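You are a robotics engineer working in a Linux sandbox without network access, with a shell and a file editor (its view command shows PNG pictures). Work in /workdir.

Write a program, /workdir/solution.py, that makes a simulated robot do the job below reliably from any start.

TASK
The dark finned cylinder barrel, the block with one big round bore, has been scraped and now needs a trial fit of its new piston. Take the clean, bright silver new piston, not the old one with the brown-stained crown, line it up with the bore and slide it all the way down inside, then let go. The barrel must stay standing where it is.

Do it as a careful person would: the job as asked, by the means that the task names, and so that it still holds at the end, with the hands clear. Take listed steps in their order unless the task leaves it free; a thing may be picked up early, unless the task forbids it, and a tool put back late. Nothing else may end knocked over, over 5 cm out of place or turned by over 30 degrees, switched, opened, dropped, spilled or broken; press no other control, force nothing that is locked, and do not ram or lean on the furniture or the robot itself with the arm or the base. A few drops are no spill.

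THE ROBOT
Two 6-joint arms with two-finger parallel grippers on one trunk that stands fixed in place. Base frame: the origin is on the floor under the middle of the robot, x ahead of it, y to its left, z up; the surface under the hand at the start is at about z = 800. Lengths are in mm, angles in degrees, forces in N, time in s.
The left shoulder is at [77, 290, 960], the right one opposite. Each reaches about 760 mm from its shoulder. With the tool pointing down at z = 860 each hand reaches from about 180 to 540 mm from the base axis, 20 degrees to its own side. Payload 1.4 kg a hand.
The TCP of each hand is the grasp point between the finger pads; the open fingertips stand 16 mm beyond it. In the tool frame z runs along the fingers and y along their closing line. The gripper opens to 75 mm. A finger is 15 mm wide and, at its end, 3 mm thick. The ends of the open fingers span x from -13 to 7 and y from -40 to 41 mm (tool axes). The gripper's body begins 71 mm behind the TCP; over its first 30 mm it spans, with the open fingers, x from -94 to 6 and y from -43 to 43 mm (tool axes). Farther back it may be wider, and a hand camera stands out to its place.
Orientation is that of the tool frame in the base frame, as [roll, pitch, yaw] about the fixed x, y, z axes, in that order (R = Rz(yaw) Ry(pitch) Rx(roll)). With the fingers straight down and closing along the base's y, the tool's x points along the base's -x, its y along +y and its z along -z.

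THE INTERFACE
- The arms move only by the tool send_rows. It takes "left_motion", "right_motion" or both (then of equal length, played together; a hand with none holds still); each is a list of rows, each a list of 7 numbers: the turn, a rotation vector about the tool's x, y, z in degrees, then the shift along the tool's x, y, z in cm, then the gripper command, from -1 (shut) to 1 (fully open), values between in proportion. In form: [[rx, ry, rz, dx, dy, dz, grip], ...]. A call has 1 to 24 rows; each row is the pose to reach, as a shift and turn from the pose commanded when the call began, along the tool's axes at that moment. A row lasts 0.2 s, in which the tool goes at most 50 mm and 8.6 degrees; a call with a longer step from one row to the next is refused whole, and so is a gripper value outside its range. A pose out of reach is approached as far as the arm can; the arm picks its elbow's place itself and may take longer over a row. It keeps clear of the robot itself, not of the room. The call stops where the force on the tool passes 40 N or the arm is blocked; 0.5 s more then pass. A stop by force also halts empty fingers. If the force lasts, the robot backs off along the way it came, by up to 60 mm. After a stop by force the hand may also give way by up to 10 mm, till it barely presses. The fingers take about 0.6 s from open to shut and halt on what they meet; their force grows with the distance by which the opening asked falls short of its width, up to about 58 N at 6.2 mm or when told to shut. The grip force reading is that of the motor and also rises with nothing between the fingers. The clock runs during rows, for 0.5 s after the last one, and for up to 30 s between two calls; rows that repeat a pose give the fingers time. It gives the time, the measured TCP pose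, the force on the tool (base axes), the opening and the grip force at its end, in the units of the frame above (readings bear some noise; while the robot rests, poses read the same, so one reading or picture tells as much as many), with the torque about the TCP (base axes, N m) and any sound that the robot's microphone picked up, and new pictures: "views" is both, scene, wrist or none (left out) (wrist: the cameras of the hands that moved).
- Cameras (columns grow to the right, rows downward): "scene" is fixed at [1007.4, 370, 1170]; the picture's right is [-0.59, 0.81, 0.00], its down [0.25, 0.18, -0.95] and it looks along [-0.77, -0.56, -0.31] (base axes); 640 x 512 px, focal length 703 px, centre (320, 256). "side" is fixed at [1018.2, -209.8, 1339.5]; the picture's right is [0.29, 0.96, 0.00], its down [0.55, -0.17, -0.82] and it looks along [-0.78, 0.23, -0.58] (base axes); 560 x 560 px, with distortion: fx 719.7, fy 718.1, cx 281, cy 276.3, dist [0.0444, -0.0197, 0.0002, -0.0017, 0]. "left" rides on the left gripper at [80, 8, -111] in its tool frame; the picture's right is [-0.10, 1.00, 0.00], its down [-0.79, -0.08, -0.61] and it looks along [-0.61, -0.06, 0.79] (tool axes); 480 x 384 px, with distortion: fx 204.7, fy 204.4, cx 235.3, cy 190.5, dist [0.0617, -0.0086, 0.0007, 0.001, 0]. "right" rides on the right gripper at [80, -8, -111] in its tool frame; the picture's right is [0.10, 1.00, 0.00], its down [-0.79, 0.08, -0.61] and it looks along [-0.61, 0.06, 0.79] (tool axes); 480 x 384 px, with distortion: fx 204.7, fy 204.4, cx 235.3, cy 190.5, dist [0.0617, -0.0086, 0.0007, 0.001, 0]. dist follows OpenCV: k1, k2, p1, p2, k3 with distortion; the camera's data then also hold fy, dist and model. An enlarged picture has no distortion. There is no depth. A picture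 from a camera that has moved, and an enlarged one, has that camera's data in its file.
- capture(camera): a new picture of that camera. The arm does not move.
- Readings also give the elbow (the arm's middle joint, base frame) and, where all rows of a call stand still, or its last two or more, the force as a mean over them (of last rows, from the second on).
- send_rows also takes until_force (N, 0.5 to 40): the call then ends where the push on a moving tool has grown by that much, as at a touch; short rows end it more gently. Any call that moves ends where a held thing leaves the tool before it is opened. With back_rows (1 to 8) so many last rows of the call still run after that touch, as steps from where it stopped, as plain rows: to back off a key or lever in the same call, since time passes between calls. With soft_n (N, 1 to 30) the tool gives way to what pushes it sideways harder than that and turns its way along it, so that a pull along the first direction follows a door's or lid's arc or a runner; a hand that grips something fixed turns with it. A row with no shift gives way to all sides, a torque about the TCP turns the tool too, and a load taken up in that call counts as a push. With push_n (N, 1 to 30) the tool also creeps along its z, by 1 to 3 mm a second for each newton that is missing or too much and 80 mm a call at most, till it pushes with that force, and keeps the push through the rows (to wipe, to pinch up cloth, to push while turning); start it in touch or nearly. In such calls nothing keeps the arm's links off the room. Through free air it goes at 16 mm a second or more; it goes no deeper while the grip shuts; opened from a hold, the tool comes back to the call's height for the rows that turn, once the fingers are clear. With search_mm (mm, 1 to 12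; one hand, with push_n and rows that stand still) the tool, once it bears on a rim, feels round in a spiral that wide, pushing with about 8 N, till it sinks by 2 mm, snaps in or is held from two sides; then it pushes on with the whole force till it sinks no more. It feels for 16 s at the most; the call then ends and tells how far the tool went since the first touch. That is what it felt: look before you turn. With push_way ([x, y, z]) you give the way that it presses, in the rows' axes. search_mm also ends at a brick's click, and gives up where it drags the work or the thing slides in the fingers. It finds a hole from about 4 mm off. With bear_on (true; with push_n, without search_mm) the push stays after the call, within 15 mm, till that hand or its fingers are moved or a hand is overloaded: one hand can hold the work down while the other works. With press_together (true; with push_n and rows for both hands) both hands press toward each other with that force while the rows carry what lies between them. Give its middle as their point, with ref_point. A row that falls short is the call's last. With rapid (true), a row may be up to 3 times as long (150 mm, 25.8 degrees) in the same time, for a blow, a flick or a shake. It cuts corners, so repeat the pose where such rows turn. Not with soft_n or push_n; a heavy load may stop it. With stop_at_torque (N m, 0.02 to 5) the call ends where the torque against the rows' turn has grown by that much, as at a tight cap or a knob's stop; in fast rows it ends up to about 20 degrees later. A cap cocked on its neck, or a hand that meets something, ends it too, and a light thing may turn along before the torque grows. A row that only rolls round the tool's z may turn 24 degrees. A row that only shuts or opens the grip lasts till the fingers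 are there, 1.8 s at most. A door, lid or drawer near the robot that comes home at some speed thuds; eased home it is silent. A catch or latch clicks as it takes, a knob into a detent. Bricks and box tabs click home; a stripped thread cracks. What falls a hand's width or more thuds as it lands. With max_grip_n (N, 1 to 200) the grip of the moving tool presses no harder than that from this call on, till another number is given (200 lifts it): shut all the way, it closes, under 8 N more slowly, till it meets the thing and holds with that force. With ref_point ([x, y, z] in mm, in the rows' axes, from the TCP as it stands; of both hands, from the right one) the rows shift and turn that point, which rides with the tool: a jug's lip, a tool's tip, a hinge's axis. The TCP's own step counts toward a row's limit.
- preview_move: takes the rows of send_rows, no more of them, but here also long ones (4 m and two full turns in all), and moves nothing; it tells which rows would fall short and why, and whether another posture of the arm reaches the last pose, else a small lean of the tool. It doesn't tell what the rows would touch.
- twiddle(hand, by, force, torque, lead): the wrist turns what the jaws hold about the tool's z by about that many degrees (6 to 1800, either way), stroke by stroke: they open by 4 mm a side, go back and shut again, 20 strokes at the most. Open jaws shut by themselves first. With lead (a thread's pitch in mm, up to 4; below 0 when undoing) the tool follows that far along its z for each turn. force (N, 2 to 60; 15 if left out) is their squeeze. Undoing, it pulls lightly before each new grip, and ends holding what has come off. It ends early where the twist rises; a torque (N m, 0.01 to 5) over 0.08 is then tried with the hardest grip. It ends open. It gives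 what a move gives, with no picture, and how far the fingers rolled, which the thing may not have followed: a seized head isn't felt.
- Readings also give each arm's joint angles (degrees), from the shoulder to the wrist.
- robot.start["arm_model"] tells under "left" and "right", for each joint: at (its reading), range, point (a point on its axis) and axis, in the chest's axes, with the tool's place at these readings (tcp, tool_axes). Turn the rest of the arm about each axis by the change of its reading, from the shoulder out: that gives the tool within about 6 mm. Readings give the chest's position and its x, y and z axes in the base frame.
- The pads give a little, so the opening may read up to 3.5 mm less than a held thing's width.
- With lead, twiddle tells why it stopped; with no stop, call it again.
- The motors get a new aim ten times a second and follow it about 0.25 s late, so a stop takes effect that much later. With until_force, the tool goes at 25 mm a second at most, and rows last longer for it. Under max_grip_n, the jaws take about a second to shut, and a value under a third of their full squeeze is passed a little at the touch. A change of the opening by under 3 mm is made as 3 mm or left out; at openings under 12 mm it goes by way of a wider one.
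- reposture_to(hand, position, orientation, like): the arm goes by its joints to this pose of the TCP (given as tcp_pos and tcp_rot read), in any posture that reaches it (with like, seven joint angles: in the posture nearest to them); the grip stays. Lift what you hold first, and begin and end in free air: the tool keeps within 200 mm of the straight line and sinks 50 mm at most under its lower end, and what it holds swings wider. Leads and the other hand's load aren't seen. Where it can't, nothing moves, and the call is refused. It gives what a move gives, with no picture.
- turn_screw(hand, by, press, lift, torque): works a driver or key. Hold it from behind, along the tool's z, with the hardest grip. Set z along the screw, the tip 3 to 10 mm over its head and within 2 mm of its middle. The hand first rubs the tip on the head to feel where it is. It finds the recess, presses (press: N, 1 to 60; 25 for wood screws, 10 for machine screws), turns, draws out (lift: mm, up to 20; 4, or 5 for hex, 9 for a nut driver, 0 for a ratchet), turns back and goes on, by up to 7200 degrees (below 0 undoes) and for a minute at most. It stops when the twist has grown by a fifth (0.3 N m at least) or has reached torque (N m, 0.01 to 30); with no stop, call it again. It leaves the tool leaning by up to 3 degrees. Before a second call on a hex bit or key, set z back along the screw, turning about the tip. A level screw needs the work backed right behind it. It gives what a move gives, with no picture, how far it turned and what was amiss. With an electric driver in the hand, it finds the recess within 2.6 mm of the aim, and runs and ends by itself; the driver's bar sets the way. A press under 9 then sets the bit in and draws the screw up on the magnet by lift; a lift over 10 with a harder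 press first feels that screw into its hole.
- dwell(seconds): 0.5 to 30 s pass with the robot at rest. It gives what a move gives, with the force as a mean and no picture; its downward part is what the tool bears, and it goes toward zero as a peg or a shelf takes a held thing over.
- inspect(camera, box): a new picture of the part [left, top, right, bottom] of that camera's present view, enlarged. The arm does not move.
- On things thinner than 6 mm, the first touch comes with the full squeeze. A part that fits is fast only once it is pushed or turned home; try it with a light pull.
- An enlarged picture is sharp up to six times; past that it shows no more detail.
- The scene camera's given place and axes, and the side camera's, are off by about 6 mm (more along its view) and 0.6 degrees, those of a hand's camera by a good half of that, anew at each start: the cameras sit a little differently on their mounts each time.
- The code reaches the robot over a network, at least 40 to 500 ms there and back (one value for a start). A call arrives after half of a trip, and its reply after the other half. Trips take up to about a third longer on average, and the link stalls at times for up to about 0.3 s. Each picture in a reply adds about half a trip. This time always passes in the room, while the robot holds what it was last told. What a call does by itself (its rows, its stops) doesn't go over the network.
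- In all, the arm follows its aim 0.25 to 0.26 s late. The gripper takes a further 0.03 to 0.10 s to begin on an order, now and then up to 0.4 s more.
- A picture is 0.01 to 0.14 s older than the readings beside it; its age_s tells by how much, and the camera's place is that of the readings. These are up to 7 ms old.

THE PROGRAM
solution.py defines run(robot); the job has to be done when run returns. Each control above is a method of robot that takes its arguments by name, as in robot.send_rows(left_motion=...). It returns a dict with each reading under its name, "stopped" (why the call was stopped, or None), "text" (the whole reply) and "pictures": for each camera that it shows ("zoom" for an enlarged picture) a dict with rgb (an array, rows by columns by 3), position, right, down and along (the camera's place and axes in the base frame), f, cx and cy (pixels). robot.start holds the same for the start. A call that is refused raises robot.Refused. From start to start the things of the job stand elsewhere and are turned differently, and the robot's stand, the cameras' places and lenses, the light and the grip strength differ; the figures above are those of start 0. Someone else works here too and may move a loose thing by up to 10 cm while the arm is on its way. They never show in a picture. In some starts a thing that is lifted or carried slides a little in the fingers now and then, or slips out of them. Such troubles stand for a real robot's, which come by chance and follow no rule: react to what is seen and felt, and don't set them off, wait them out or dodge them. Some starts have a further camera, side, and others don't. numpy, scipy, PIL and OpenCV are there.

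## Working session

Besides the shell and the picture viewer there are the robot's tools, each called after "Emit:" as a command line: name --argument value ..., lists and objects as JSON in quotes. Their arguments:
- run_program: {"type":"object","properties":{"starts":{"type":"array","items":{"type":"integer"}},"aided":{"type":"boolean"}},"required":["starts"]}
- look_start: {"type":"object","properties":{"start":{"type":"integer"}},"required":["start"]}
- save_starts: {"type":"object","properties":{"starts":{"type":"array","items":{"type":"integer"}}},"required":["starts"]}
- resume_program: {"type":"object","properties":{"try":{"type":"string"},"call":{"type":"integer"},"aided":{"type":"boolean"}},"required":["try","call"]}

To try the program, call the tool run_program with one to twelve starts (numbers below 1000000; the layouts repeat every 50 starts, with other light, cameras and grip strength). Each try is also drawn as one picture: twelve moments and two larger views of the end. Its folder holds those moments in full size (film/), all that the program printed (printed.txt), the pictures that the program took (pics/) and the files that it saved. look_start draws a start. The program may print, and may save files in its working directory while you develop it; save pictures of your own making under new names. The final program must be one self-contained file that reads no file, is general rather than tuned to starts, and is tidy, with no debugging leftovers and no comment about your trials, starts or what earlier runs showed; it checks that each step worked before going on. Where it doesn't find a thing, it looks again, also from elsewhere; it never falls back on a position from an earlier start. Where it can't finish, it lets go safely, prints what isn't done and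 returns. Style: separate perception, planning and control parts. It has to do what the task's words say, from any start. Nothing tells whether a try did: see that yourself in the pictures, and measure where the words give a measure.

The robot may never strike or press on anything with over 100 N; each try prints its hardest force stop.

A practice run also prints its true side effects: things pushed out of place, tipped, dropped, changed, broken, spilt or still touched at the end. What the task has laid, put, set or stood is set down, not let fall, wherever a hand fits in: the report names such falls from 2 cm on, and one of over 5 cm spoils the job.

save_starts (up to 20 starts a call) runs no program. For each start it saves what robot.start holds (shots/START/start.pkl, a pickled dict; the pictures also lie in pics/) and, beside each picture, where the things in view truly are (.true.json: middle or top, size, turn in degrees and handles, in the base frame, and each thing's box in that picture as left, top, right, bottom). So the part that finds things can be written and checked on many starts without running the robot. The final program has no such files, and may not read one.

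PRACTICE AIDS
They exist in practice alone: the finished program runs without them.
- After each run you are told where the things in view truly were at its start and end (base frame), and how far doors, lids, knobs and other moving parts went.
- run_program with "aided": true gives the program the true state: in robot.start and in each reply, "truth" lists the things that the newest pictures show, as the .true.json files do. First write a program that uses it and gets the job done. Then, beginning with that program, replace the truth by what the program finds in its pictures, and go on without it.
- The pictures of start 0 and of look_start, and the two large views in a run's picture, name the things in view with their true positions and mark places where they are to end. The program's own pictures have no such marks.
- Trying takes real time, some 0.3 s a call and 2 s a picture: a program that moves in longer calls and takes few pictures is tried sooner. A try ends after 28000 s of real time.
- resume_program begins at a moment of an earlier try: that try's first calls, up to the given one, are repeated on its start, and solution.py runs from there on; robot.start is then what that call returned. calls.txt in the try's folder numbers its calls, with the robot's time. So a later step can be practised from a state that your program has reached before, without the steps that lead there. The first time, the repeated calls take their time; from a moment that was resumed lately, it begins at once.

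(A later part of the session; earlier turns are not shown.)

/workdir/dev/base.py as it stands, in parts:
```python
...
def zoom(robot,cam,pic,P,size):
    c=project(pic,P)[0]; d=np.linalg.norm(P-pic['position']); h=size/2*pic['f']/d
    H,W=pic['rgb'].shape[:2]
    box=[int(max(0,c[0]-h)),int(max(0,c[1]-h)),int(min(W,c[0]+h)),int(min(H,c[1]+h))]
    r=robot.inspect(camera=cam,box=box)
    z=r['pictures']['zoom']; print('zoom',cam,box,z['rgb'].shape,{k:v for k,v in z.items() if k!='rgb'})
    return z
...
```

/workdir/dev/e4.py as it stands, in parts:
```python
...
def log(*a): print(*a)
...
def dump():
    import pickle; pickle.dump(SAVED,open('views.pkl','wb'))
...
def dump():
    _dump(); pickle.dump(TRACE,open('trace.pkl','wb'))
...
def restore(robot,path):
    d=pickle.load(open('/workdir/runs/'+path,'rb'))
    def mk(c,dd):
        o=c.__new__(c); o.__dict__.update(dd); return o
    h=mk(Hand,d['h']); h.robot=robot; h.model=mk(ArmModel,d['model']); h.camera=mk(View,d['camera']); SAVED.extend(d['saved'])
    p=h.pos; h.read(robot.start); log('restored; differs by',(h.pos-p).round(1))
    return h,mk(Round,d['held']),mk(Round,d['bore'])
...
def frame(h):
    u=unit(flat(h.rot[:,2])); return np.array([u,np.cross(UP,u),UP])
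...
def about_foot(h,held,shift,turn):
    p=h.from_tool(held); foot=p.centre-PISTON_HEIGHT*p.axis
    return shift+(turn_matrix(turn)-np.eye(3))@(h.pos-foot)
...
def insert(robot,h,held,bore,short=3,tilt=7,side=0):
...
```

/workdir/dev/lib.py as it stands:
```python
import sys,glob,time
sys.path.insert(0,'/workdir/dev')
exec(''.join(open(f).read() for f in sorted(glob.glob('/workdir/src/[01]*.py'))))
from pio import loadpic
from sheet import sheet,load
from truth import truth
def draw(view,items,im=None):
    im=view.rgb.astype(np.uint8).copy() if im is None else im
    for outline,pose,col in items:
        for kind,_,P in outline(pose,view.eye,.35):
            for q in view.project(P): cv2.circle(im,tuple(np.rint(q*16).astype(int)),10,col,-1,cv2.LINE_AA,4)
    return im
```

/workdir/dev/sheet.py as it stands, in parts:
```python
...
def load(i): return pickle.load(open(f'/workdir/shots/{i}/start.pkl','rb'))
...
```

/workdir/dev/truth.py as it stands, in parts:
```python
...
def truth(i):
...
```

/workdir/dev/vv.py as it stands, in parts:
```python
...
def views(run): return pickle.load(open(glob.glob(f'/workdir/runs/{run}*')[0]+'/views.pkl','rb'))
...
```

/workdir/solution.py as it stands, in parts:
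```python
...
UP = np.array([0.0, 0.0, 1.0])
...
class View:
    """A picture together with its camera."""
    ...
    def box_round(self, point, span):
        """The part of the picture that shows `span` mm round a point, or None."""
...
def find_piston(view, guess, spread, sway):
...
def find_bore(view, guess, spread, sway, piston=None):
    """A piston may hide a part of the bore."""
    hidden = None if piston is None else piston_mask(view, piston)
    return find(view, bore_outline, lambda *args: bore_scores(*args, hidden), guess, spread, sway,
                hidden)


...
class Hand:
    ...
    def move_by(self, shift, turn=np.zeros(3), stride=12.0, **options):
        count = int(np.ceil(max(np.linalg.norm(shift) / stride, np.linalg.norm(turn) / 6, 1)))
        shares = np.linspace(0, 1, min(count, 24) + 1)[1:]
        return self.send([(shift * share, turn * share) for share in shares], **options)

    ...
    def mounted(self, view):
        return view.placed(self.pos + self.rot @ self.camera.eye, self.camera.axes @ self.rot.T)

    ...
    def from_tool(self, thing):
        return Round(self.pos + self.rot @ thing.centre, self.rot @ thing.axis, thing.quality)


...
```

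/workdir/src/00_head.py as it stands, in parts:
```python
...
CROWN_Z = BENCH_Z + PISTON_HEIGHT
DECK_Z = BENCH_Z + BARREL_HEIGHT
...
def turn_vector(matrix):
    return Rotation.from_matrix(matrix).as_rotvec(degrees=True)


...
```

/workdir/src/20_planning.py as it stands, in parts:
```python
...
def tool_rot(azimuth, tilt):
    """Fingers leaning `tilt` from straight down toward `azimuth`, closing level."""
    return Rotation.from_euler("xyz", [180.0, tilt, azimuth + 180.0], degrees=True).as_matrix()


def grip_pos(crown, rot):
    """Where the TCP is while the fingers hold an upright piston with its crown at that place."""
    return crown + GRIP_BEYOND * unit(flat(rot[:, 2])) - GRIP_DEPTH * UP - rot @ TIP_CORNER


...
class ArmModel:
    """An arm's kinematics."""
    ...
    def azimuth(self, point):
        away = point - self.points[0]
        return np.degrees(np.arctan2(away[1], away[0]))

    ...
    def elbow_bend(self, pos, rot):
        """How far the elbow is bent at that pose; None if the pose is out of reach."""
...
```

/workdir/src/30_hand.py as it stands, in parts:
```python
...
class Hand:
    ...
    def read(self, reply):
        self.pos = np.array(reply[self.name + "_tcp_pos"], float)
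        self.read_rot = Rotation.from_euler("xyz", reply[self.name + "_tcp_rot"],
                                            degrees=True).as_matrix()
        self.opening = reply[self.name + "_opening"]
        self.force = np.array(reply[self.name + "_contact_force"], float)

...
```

View /workdir/dev/s.png

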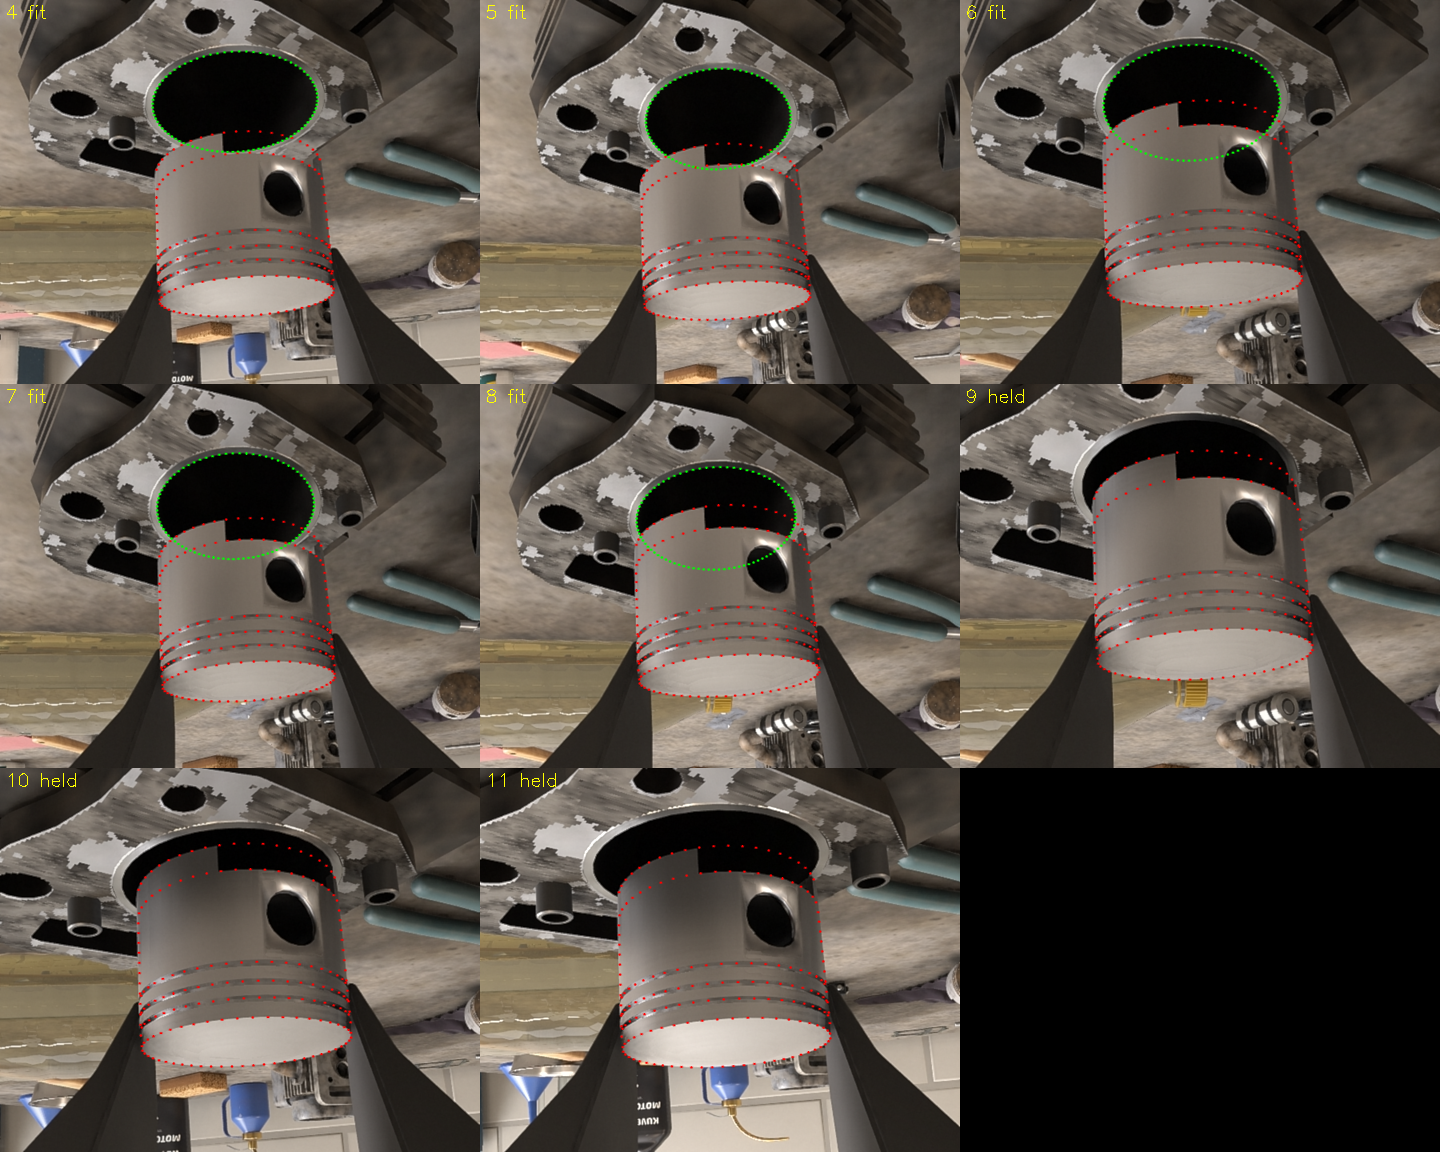

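```bash
cd /workdir && cat > dev/t6.py <<'E'
import sys; sys.argv=sys.argv+['']
src=open('/workdir/dev/vv.py').read().split("if __name__")[0]; exec(src)
import json
np.set_printoptions(linewidth=200,suppress=True,precision=2)
run=sys.argv[1]; d=glob.glob(f'/workdir/runs/{run}*')[0]
J={}
for f in sorted(glob.glob(d+'/pics/*zoom.json')):
    j=json.load(open(f)); J.setdefault((j['f'],j['cx'],j['cy']),j)
for k,s in enumerate(views(run)):
    if s['tag'] not in('fit',): continue
    j=J[(s['focal'][0],*s['middle'])]; A=np.array([j['right'],j['down'],j['along']]); e=np.array(j['position'])
    loc=s['axes']@(s['bore'][0]-s['eye']); ax=s['axes']@s['bore'][1]
    print(k,'given-pose bore',(e+A.T@loc).round(1),np.degrees(A.T@ax)[:2].round(1),'mine',s['bore'][0].round(1),'turn mine-given',turn_vector(s['axes'].T@A).round(2),'eye diff',(s['eye']-e).round(1), 'eye',e, j['age_s'])
E
python dev/t6.py 014; python dev/t6.py 011_start1; cat runs/014_start1/calls.txt | sed -n 24,42p
```

```text
4 given-pose bore [628.6 147.5 902.2] [-2.1  1.8] mine [626.1 149.4 898.7] turn mine-given [1.83 2.23 0.06] eye diff [ 0.8 -1.   2.9] eye [500.4 196.3 985.4] 0.05
5 given-pose bore [630.6 147.3 901.1] [-2.1  1.6] mine [631.5 147.8 901.5] turn mine-given [ 1.55  1.17 -0.18] eye diff [ 3.2 -1.9  4.4] eye [ 502.1  196.8 1005.2] 0.036
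6 given-pose bore [630.9 145.9 901.3] [-2.2  1.7] mine [627.7 147.4 897.9] turn mine-given [ 1.87  2.91 -0.16] eye diff [ 1.9 -1.4  4.3] eye [506.5 195.  995.3] 0.041
7 given-pose bore [631.9 145.2 901.8] [-2.1  1.6] mine [631.9 146.6 902.2] turn mine-given [ 1.49  1.52 -0.1 ] eye diff [ 2.7 -0.9  4.9] eye [508.3 194.3 998.8] 0.044
8 given-pose bore [635.6 144.  906.3] [-2.5  1.8] mine [636.7 145.3 906.8] turn mine-given [ 1.55  1.81 -0.09] eye diff [ 4.3 -1.1  5.8] eye [ 507.3  194.6 1000.6] 0.034
9 given-pose bore [628.9 147.1 900.8] [-1.9  1.8] mine [625.7 148.2 897.2] turn mine-given [ 1.96  2.44 -0.11] eye diff [ 1.1 -1.9  3.8] eye [480.3 184.  993. ] 0.038
10 given-pose bore [628.4 147.2 901.3] [-1.9  1.8] mine [625.8 148.2 897.7] turn mine-given [ 1.81  1.94 -0.1 ] eye diff [ 0.7 -1.8  2.5] eye [480.4 184.  993.1] 0.053
11 given-pose bore [628.4 147.4 901.4] [-2.   1.8] mine [627.6 149.4 899.2] turn mine-given [1.76 1.71 0.02] eye diff [ 1.3 -0.3  3. ] eye [498.3 196.3 970.6] 0.045
12 given-pose bore [628.5 148.2 902.5] [-2.2  1.9] mine [626.4 149.8 898.9] turn mine-given [1.88 2.14 0.02] eye diff [ 0.7 -0.9  2.8] eye [499.3 196.9 976.4] 0.027
13 given-pose bore [628.5 148.1 902.4] [-2.2  1.9] mine [626.3 149.8 898.7] turn mine-given [1.86 2.24 0.01] eye diff [ 0.8 -0.9  2.8] eye [499.3 196.9 976.5] 0.034
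14 given-pose bore [628.2 148.2 901.9] [-2.1  1.8] mine [626.2 149.8 898.2] turn mine-given [1.83 2.13 0.02] eye diff [ 0.7 -0.7  2.6] eye [498.3 197.2 972.1] 0.04
15 given-pose bore [628.1 148.  901.4] [-2.1  1.9] mine [626.7 149.6 898.9] turn mine-given [ 1.74  2.   -0.02] eye diff [ 1.1 -0.5  3.4] eye [499.3 197.5 969.1] 0.04
16 given-pose bore [627.9 148.  901.3] [-1.9  2. ] mine [626.4 149.9 897.8] turn mine-given [1.94 2.19 0.03] eye diff [ 1.1 -0.5  3.1] eye [500.1 198.4 966.6] 0.033
17 given-pose bore [625.3 149.  901.9] [1.  2.9] mine [624.  150.9 898.5] turn mine-given [2.01 2.01 0.07] eye diff [ 1.  -0.6  2.6] eye [499.7 198.2 966.4] 0.033
24 39.5 s inspect
25 41.1 s send_rows
26 42.2 s send_rows
27 43.2 s send_rows
28 43.6 s inspect
29 45.2 s send_rows
30 45.5 s inspect
31 47.6 s send_rows
32 47.9 s inspect
33 49.6 s send_rows
34 49.9 s inspect
35 51.3 s send_rows
36 51.7 s inspect
37 53.6 s send_rows
38 54.8 s send_rows
39 56.1 s send_rows
40 56.4 s inspect
41 57.0 s capture
42 58.5 s send_rows
```

```bash
cd /workdir && cat > dev/m9.py <<'E'
def run(robot):
  try:
    h,held,bore=restore(robot,'011_start1/ck_a.pkl'); Z=np.zeros(3)
    h.move_by(18*UP); M=frame(h)
    def watch(n):
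        g=h.from_tool(held); box=h.mounted(h.camera).box_round((g.centre+bore.centre)/2,120); b=bore
        for k in range(n):
            r=robot.inspect(camera=h.name,box=box); v=View(r['pictures']['zoom'])
            pis=find_piston(v,g,8,4); b=find_bore(v,b,10,4,pis)
            log('  ',r.get('t'),'eye',v.eye,'pitch',round(np.degrees(np.arcsin(v.axes[2,2])),2),'bore',b.centre.round(1),np.degrees(b.axis[:2]).round(1),round(b.quality,2))
    watch(3)
    for sh,t in((Z,7),(-8*UP+3*M[0],0),(-2*M[0],1),(2*M[0],-1),(5*UP,0)):
        turn=t*M[1]; r=h.move_by(about_foot(h,held,sh,turn),turn,stride=4); log('move',sh,t,r['t'],h.pos,r[h.name+'_joint angles'],h.force); watch(5)
        r=robot.dwell(seconds=.5); h.read(r); log('dwell',r['t'],h.pos,r[h.name+'_joint angles'],h.force)
  except SystemExit: log('gave up')
  finally: dump()
E
cat src/*.py dev/e4.py dev/m9.py > solution.py
```

```text
(no output)
```

Emit:
resume_program --try "011_start1" --call 26 --aided true

```text
start 1: the program ran to its end; ended at 94 s after 39 calls; force stops 0; side effects: new piston is still touched; picture: runs/015_start1/film.png
truly, at the start (base frame, mm): new piston middle [494.0, -30.0, 820.0], turned -72.0 degrees; cylinder bore top [626.0, 151.0, 800.0], turned -119.0 degrees; dowel pin middle [616.0, 117.0, 888.0], turned -149.0 degrees; dowel pin middle [636.0, 185.0, 888.0], turned -148.0 degrees; cylinder barrel middle [629.0, 142.0, 844.0], turned -149.0 degrees; air filter box middle [734.0, 338.0, 843.0], turned -90.0 degrees
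truly, at the end (base frame, mm): new piston middle [631.0, 151.0, 955.0], turned -49.0 degrees; cylinder bore top [626.0, 151.0, 800.0], turned -119.0 degrees; dowel pin middle [636.0, 185.0, 888.0], turned -148.0 degrees; dowel pin middle [616.0, 117.0, 888.0], turned -149.0 degrees; cylinder barrel middle [629.0, 142.0, 844.0], turned -149.0 degrees; air filter box middle [734.0, 338.0, 843.0], turned -90.0 degrees; bottle cap middle [897.0, 38.0, 843.0], turned 149.0 degrees; petrol bottle middle [832.0, -71.0, 843.0], turned 149.0 degrees; pliers middle [920.0, 220.0, 808.0], turned 38.0 degrees; pressure plate middle [684.0, 445.0, 812.0], turned -90.0 degrees; pipe-handled hammer middle [846.0, 405.0, 813.0], turned -96.0 degrees; large spanner middle [650.0, 525.0, 804.0], turned 144.0 degrees
8.7, 87.2, -1.3] [11.6 -3.6  0.3]
   None eye [ 510.3  194.5 1002.9] pitch -15.17 bore [633.4 146.2 903. ] [-2.1  1.7] 0.83
   None eye [ 510.3  194.5 1002.9] pitch -15.17 bore [633.5 146.1 903. ] [-2.2  1.7] 0.83
   None eye [ 510.3  194.6 1003. ] pitch -15.17 bore [633.5 146.2 903. ] [-2.1  1.7] 0.83
   None eye [ 510.3  194.6 1003. ] pitch -15.17 bore [633.5 146.2 903. ] [-2.1  1.7] 0.83
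   None eye [ 510.2  194.6 1003. ] pitch -15.17 bore [633.4 146.2 903. ] [-2.1  1.7] 0.83
dwell 63.1 [632.8 148.3 963.3] [14.1, 58.6, 0.0, 25.7, 58.7, 87.2, -1.3] [ 7.  -1.8  0.4]
move [-1.91  0.59  0.  ] 1 64.4 [633.  147.9 979.6] [14.2, 58.8, 0.0, 22.1, 60.6, 87.2, -1.3] [-4.6  1.  -1.5]
   None eye [ 509.7  194.2 1017.4] pitch -13.5 bore [636.5 144.5 903.6] [-2.   1.7] 0.84
   None eye [ 509.7  194.3 1017.4] pitch -13.5 bore [636.3 144.6 903.4] [-2.   1.7] 0.84
   None eye [ 509.7  194.3 1017.4] pitch -13.5 bore [636.4 144.5 903.3] [-2.   1.7] 0.84
   None eye [ 509.7  194.3 1017.4] pitch -13.5 bore [636.3 144.5 903.4] [-2.   1.7] 0.84
   None eye [ 509.8  194.3 1017.4] pitch -13.49 bore [636.4 144.5 903.4] [-2.   1.7] 0.84
dwell 72.6 [633.5 147.9 981.4] [14.2, 58.9, 0.0, 21.5, 60.9, 87.2, -1.3] [-6.9  0.  -0.9]
move [ 1.91 -0.59 -0.  ] -1 73.8 [630.6 149.6 952.1] [14.1, 58.9, 0.0, 27.1, 58.5, 87.1, -1.3] [ 7.7 -1.8  0.8]
   None eye [510.8 194.6 997.6] pitch -15.65 bore [631.6 146.7 900.9] [-1.7  1.5] 0.83
   None eye [509.9 194.8 996.2] pitch -15.99 bore [632.4 146.6 903.1] [-2.2  1.7] 0.82
   None eye [509.9 194.8 996.3] pitch -15.99 bore [632.4 146.6 903.2] [-2.2  1.7] 0.82
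   None eye [509.9 194.9 996.4] pitch -15.97 bore [632.4 146.6 903.2] [-2.3  1.7] 0.82
   None eye [509.8 194.9 996.5] pitch -15.97 bore [632.3 146.6 903.1] [-2.2  1.7] 0.82
dwell 83.0 [632.4 149.1 955. ] [14.1, 58.5, 0.0, 27.5, 57.7, 87.2, -1.3] [11.6 -3.6  1.2]
move [0. 0. 5.] 0 84.3 [635.4 148.6 986.5] [14.0, 57.7, 0.0, 23.1, 59.5, 87.2, -1.3] [-8.8  1.6 -3.1]
   None eye [ 510.4  195.2 1020.5] pitch -12.68 bore [635.6 145.4 903.4] [-2.   1.7] 0.84
   None eye [ 510.5  195.2 1020.6] pitch -12.66 bore [635.5 145.3 903.2] [-2.   1.7] 0.84
   None eye [ 510.5  195.2 1020.6] pitch -12.65 bore [635.5 145.3 903.3] [-2.   1.7] 0.84
   None eye [ 510.6  195.2 1020.6] pitch -12.64 bore [635.6 145.2 903.3] [-2.   1.7] 0.84
   None eye [ 510.6  195.3 1020.5] pitch -12.63 bore [635.5 145.3 903.2] [-2.   1.7] 0.84
dwell 93.8 [635.3 148.9 986.7] [14.0, 57.9, 0.0, 22.7, 59.8, 87.2, -1.3] [-7.1  1.6 -2. ]
```

```bash
cd /workdir && cat runs/015*/printed.txt; sed -n 26,45p runs/015*/calls.txt
```

```text
restored; differs by [0.1 0.  0.3]
   None eye [ 501.2  196.2 1001.4] pitch -8.52 bore [629.1 147.  901.8] [-2.1  1.8] 0.84
   None eye [ 501.3  196.2 1001.5] pitch -8.51 bore [629.2 146.9 901.8] [-2.1  1.8] 0.84
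   None eye [ 501.3  196.2 1001.6] pitch -8.49 bore [629.1 146.9 901.9] [-2.1  1.8] 0.84
move [0. 0. 0.] 7 49.2 [633.8 148.  988.3] [14.1, 57.5, 0.0, 23.0, 59.9, 87.1, -1.3] [-9.   1.8 -3.2]
   None eye [ 509.4  194.5 1028.2] pitch -11.51 bore [633.1 136.2 891.8] [-0.2  0. ] 0.09
   None eye [ 508.   195.1 1020.4] pitch -13.45 bore [635.3 145.4 903.2] [-2.   1.7] 0.83
   None eye [ 508.   195.1 1020.5] pitch -13.44 bore [635.3 145.4 903.3] [-2.   1.7] 0.84
   None eye [ 508.   195.1 1020.5] pitch -13.44 bore [635.3 145.4 903.3] [-2.   1.7] 0.84
   None eye [ 508.   195.1 1020.5] pitch -13.43 bore [635.3 145.4 903.3] [-2.   1.7] 0.84
dwell 56.4 [631.7 148.5 984.7] [14.1, 57.6, 0.0, 23.3, 60.3, 87.2, -1.3] [-6.3  1.6 -2.1]
move [ 2.87 -0.88 -8.  ] 0 57.8 [633.1 148.2 964.3] [14.1, 58.6, 0.0, 25.5, 58.7, 87.2, -1.3] [11.6 -3.6  0.3]
   None eye [ 510.3  194.5 1002.9] pitch -15.17 bore [633.4 146.2 903. ] [-2.1  1.7] 0.83
   None eye [ 510.3  194.5 1002.9] pitch -15.17 bore [633.5 146.1 903. ] [-2.2  1.7] 0.83
   None eye [ 510.3  194.6 1003. ] pitch -15.17 bore [633.5 146.2 903. ] [-2.1  1.7] 0.83
   None eye [ 510.3  194.6 1003. ] pitch -15.17 bore [633.5 146.2 903. ] [-2.1  1.7] 0.83
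   None eye [ 510.2  194.6 1003. ] pitch -15.17 bore [633.4 146.2 903. ] [-2.1  1.7] 0.83
dwell 63.1 [632.8 148.3 963.3] [14.1, 58.6, 0.0, 25.7, 58.7, 87.2, -1.3] [ 7.  -1.8  0.4]
move [-1.91  0.59  0.  ] 1 64.4 [633.  147.9 979.6] [14.2, 58.8, 0.0, 22.1, 60.6, 87.2, -1.3] [-4.6  1.  -1.5]
   None eye [ 509.7  194.2 1017.4] pitch -13.5 bore [636.5 144.5 903.6] [-2.   1.7] 0.84
   None eye [ 509.7  194.3 1017.4] pitch -13.5 bore [636.3 144.6 903.4] [-2.   1.7] 0.84
   None eye [ 509.7  194.3 1017.4] pitch -13.5 bore [636.4 144.5 903.3] [-2.   1.7] 0.84
   None eye [ 509.7  194.3 1017.4] pitch -13.5 bore [636.3 144.5 903.4] [-2.   1.7] 0.84
   None eye [ 509.8  194.3 1017.4] pitch -13.49 bore [636.4 144.5 903.4] [-2.   1.7] 0.84
dwell 72.6 [633.5 147.9 981.4] [14.2, 58.9, 0.0, 21.5, 60.9, 87.2, -1.3] [-6.9  0.  -0.9]
move [ 1.91 -0.59 -0.  ] -1 73.8 [630.6 149.6 952.1] [14.1, 58.9, 0.0, 27.1, 58.5, 87.1, -1.3] [ 7.7 -1.8  0.8]
   None eye [510.8 194.6 997.6] pitch -15.65 bore [631.6 146.7 900.9] [-1.7  1.5] 0.83
   None eye [509.9 194.8 996.2] pitch -15.99 bore [632.4 146.6 903.1] [-2.2  1.7] 0.82
   None eye [509.9 194.8 996.3] pitch -15.99 bore [632.4 146.6 903.2] [-2.2  1.7] 0.82
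   None eye [509.9 194.9 996.4] pitch -15.97 bore [632.4 146.6 903.2] [-2.3  1.7] 0.82
   None eye [509.8 194.9 996.5] pitch -15.97 bore [632.3 146.6 903.1] [-2.2  1.7] 0.82
dwell 83.0 [632.4 149.1 955. ] [14.1, 58.5, 0.0, 27.5, 57.7, 87.2, -1.3] [11.6 -3.6  1.2]
move [0. 0. 5.] 0 84.3 [635.4 148.6 986.5] [14.0, 57.7, 0.0, 23.1, 59.5, 87.2, -1.3] [-8.8  1.6 -3.1]
   None eye [ 510.4  195.2 1020.5] pitch -12.68 bore [635.6 145.4 903.4] [-2.   1.7] 0.84
   None eye [ 510.5  195.2 1020.6] pitch -12.66 bore [635.5 145.3 903.2] [-2.   1.7] 0.84
   None eye [ 510.5  195.2 1020.6] pitch -12.65 bore [635.5 145.3 903.3] [-2.   1.7] 0.84
   None eye [ 510.6  195.2 1020.6] pitch -12.64 bore [635.6 145.2 903.3] [-2.   1.7] 0.84
   None eye [ 510.6  195.3 1020.5] pitch -12.63 bore [635.5 145.3 903.2] [-2.   1.7] 0.84
dwell 93.8 [635.3 148.9 986.7] [14.0, 57.9, 0.0, 22.7, 59.8, 87.2, -1.3] [-7.1  1.6 -2. ]
26 42.2 s send_rows
27 43.4 s send_rows
28 43.8 s inspect
29 45.3 s inspect
30 46.8 s inspect
31 49.2 s send_rows
32 49.5 s inspect
33 52.5 s inspect
34 53.2 s inspect
35 53.9 s inspect
36 54.6 s inspect
37 56.4 s dwell
38 57.8 s send_rows
39 58.1 s inspect
40 59.3 s inspect
41 59.9 s inspect
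42 60.7 s inspect
43 61.4 s inspect
44 63.1 s dwell
45 64.4 s send_rows
```

```bash
cd /workdir && cat dev/t5.py dev/truth.py; cat > dev/t7.py <<'E'
import sys,pickle,glob
sys.path.insert(0,'/workdir/dev')
exec(''.join(open(f).read() for f in sorted(glob.glob('/workdir/src/[012]*.py'))))
from truth import truth
for i in range(50):
    st=pickle.load(open(f'/workdir/shots/{i}/start.pkl','rb')); t=truth(i)
    P=np.array([*t['piston'][:2],CROWN_Z]); B=np.array([*t['bore'][:2],DECK_Z]); s=f'{i:2d} P{P[:2]} B{B[:2]}'
    for n in('left','right'):
        m=ArmModel(st,n); f=lambda x:' --' if x is None else f'{x:3.0f}'
        s+=f' | {n[0]} P'+''.join(f(m.elbow_bend(grip_pos(P,R),R)) for R in [tool_rot(m.azimuth(P),a) for a in(45,55,62)])
        s+=' B'+''.join(f(m.elbow_bend(grip_pos(B+45*UP,R),R)) for R in [tool_rot(m.azimuth(B),a) for a in(40,48,55,62)])
    print(s)
E
python dev/t7.py
```

```text
from lib import *
exec(open('/workdir/src/20_planning.py').read())
for i in range(50):
    s=load(i);T=truth(i);M={n:ArmModel(s,n) for n in('left','right')};t=time.time()
    P=T['piston'].astype(float);P[2]=CROWN_Z;B=T['bore']
    p=plan_grip(M,P,B);m=M[p.hand];Rb=tool_rot(m.azimuth(B),p.tilt)
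    print(i,p.hand,p.tilt,round(p.azimuth-m.azimuth(P)),round(p.cost),'bend',round(m.elbow_bend(grip_pos(P,p.rot),p.rot)),round(m.elbow_bend(grip_pos(hover_crown(B),Rb),Rb)),'clear',round(barrel_clearance(P,p.rot,B)),round(time.time()-t,1),end=' || ' if i%2==0 else '\n')
print(tool_rot(0,0).round(2),tool_rot(90,45).round(2))
import json,glob,pickle,numpy as np
def truth(i):
    d={}
    for f in sorted(glob.glob(f'/workdir/shots/{i}/pics/*.true.json')):
        for o in json.load(open(f))['things']:
            d.setdefault(o['name'],[])
            oo={k:v for k,v in o.items() if k!='box'}
            if oo not in d[o['name']]: d[o['name']].append(oo)
    pins=np.array([p['centre'] for p in d['dowel pin']])
    d['bore']=pins.mean(0); d['piston']=np.array(d['new piston'][0]['centre']); d['piston'][2]=839
    return d
if __name__=='__main__':
  for i in range(60):
    d=truth(i); s=pickle.load(open(f'/workdir/shots/{i}/start.pkl','rb'))
    P=d['piston'];B=d['bore']
    def r(p,sy): return int(np.hypot(p[0]-60,p[1]-sy))
    print(i,P[:2],B[:2],'L',r(P,300),r(B,300),'R',r(P,-300),r(B,-300),'d',int(np.hypot(*(P-B)[:2])),list(s['pictures']),[k for k in d if k not in('new piston','dowel pin','cylinder barrel','bore','piston','air filter box','cylinder bore')], d['new piston'][0]['size'],d['new piston'][0]['tilt'],d['cylinder barrel'][0]['foot_top_z'])
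 0 P[ 606. -123.] B[534.  37.] | l P -- 48 63 B 77 91102110 | r P 86100107 B 60 77 89 99
 1 P[494. -30.] B[626. 151.] | l P 96109116 B 58 76 88 98 | r P107118125 B -- -- -- 13
 2 P[427.  57.] B[509. 188.] | l P126137143 B103114123131 | r P106118125 B -- 22 53 68
 3 P[467. -11.] B[494. 133.] | l P106118125 B102113122130 | r P110122128 B 40 64 78 88
 4 P[ 640. -231.] B[648.  72.] | l P -- -- -- B -- 54 70 82 | r P 82 96104 B -- -- 13 50
 5 P[716. -42.] B[528. 100.] | l P -- -- -- B 89101111119 | r P -- 34 54 B 37 62 77 88
 6 P[ 414. -158.] B[454.  41.] | l P 84 98106 B100112120129 | r P141151157 B 85 98108116
 7 P[436. -34.] B[520. 140.] | l P109121127 B 96107117125 | r P121132138 B -- 50 67 80
 8 P[ 586. -103.] B[564.  21.] | l P 38 65 76 B 63 79 91101 | r P 90104111 B 51 71 83 94
 9 P[ 535. -186.] B[560. 136.] | l P -- 55 68 B 83 96106115 | r P113124131 B -- 21 53 68
10 P[506. -49.] B[620.  31.] | l P 89102109 B 30 60 74 86 | r P106118125 B -- 39 61 74
11 P[ 616. -231.] B[503.  92.] | l P -- -- -- B 95107116124 | r P 91104111 B 55 73 86 96
12 P[ 593. -129.] B[578. 100.] | l P -- 52 66 B 72 87 98107 | r P 91104111 B -- 35 58 72
13 P[ 475. -213.] B[539.   5.] | l P 41 66 77 B 69 84 95105 | r P130141147 B 67 82 94103
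14 P[490. -33.] B[499.   89.5] | l P 96109116 B 96108117125 | r P108120126 B 57 75 87 97
15 P[ 529. -110.] B[600.  157.5] | l P 65 82 91 B 71 86 97106 | r P108120126 B -- -- -- 41
16 P[539. -99.] B[557. 138.] | l P 65 82 91 B 84 97107116 | r P104116123 B -- 23 54 69
17 P[445. -14.] B[589.  51.] | l P111122129 B 58 76 88 98 | r P116127133 B -- 51 68 80
18 P[483. -91.] B[626. 132.] | l P 85 99106 B 55 74 86 96 | r P118129135 B -- -- -- 37
19 P[ 621. -102.] B[597. 129.] | l P -- 48 63 B 69 84 95104 | r P 78 93101 B -- -- 33 56
20 P[ 486. -184.] B[444.   37.5] | l P 52 73 83 B102113122130 | r P126137143 B 88101110119
21 P[477.  21.] B[633. -53.] | l P109121128 B -- -- 47 64 | r P102114121 B 25 58 73 85
22 P[ 533. -137.] B[625.   41.5] | l P 53 74 83 B 30 60 74 86 | r P110121128 B -- 28 55 70
23 P[ 608. -133.] B[544. 208.] | l P -- 41 58 B 94106115123 | r P 86100107 B -- -- -- 46
24 P[719. -67.] B[643.  74.] | l P -- -- -- B 22 57 73 84 | r P -- 41 58 B -- -- 24 52
25 P[718. -50.] B[490.  130.5] | l P -- -- -- B103114123131 | r P -- 36 54 B 43 66 79 90
26 P[684. -51.] B[630.   55.5] | l P -- -- 46 B 31 60 75 86 | r P 25 60 72 B -- -- 47 64
27 P[ 500. -109.] B[610.   54.5] | l P 75 91 99 B 48 69 82 92 | r P116127133 B -- 36 59 72
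28 P[ 649. -181.] B[557.  53.] | l P -- -- -- B 72 87 98107 | r P 75 91 99 B 42 65 79 90
29 P[ 587. -107.] B[637.  110.5] | l P 35 63 74 B 44 66 80 90 | r P 90104111 B -- -- -- 41
30 P[ 557. -222.] B[637. -37.] | l P -- -- 42 B -- -- 50 66 | r P109121127 B -- 52 69 81
31 P[653.  30.] B[549. 187.] | l P 48 70 80 B 91103113121 | r P -- 56 68 B -- -- 30 54
32 P[ 582. -247.] B[534.  64.] | l P -- -- -- B 82 95105114 | r P102114121 B 51 71 83 94
33 P[721.  -1.] B[608. 184.] | l P -- -- 36 B 70 85 96105 | r P -- -- 37 B -- -- -- --
34 P[410. -75.] B[583.   33.5] | l P106118125 B 57 75 87 97 | r P132143149 B 31 60 75 86
35 P[562. -47.] B[482. 164.] | l P 71 87 96 B108119127135 | r P 90103111 B 18 56 72 83
36 P[471.   4.] B[506. 235.] | l P108120126 B106117125133 | r P107118125 B -- -- -- 50
37 P[ 566. -132.] B[494.  96.] | l P 35 63 75 B 98109118127 | r P100112119 B 57 75 87 97
38 P[639. -96.] B[464. 128.] | l P -- 38 56 B109120128136 | r P 69 86 94 B 56 75 87 97
39 P[620. -40.] B[491. 210.] | l P 45 69 79 B109119128136 | r P 68 85 93 B -- -- 50 66
40 P[ 499. -163.] B[512. 103.] | l P 57 76 86 B 94106115123 | r P121132138 B 45 67 80 91
41 P[431. -32.] B[503. 190.] | l P111122129 B105115124132 | r P122132139 B -- 27 55 70
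42 P[618. -30.] B[491. 111.] | l P 50 72 82 B101112121129 | r P 66 83 92 B 52 72 84 94
43 P[ 460. -110.] B[490.  76.] | l P 86100108 B 97108117125 | r P125136142 B 65 81 92102
44 P[ 538. -140.] B[501.   63.5] | l P 49 71 81 B 92104113121 | r P109120127 B 65 81 92102
45 P[ 447. -108.] B[586.  39.] | l P 90103111 B 57 75 87 97 | r P128139145 B 20 57 72 84
46 P[587.   7.] B[676. 156.] | l P 74 90 98 B -- 53 69 81 | r P 71 87 96 B -- -- -- --
47 P[555.  70.] B[492. 226.] | l P 96108115 B109120128136 | r P 68 84 93 B -- -- 41 60
48 P[569. -91.] B[626.   29.5] | l P 54 75 84 B 13 56 72 83 | r P 94107114 B -- 35 58 72
49 P[ 491. -167.] B[515.  48.] | l P 58 77 86 B 85 98108116 | r P123134140 B 64 81 92101
```

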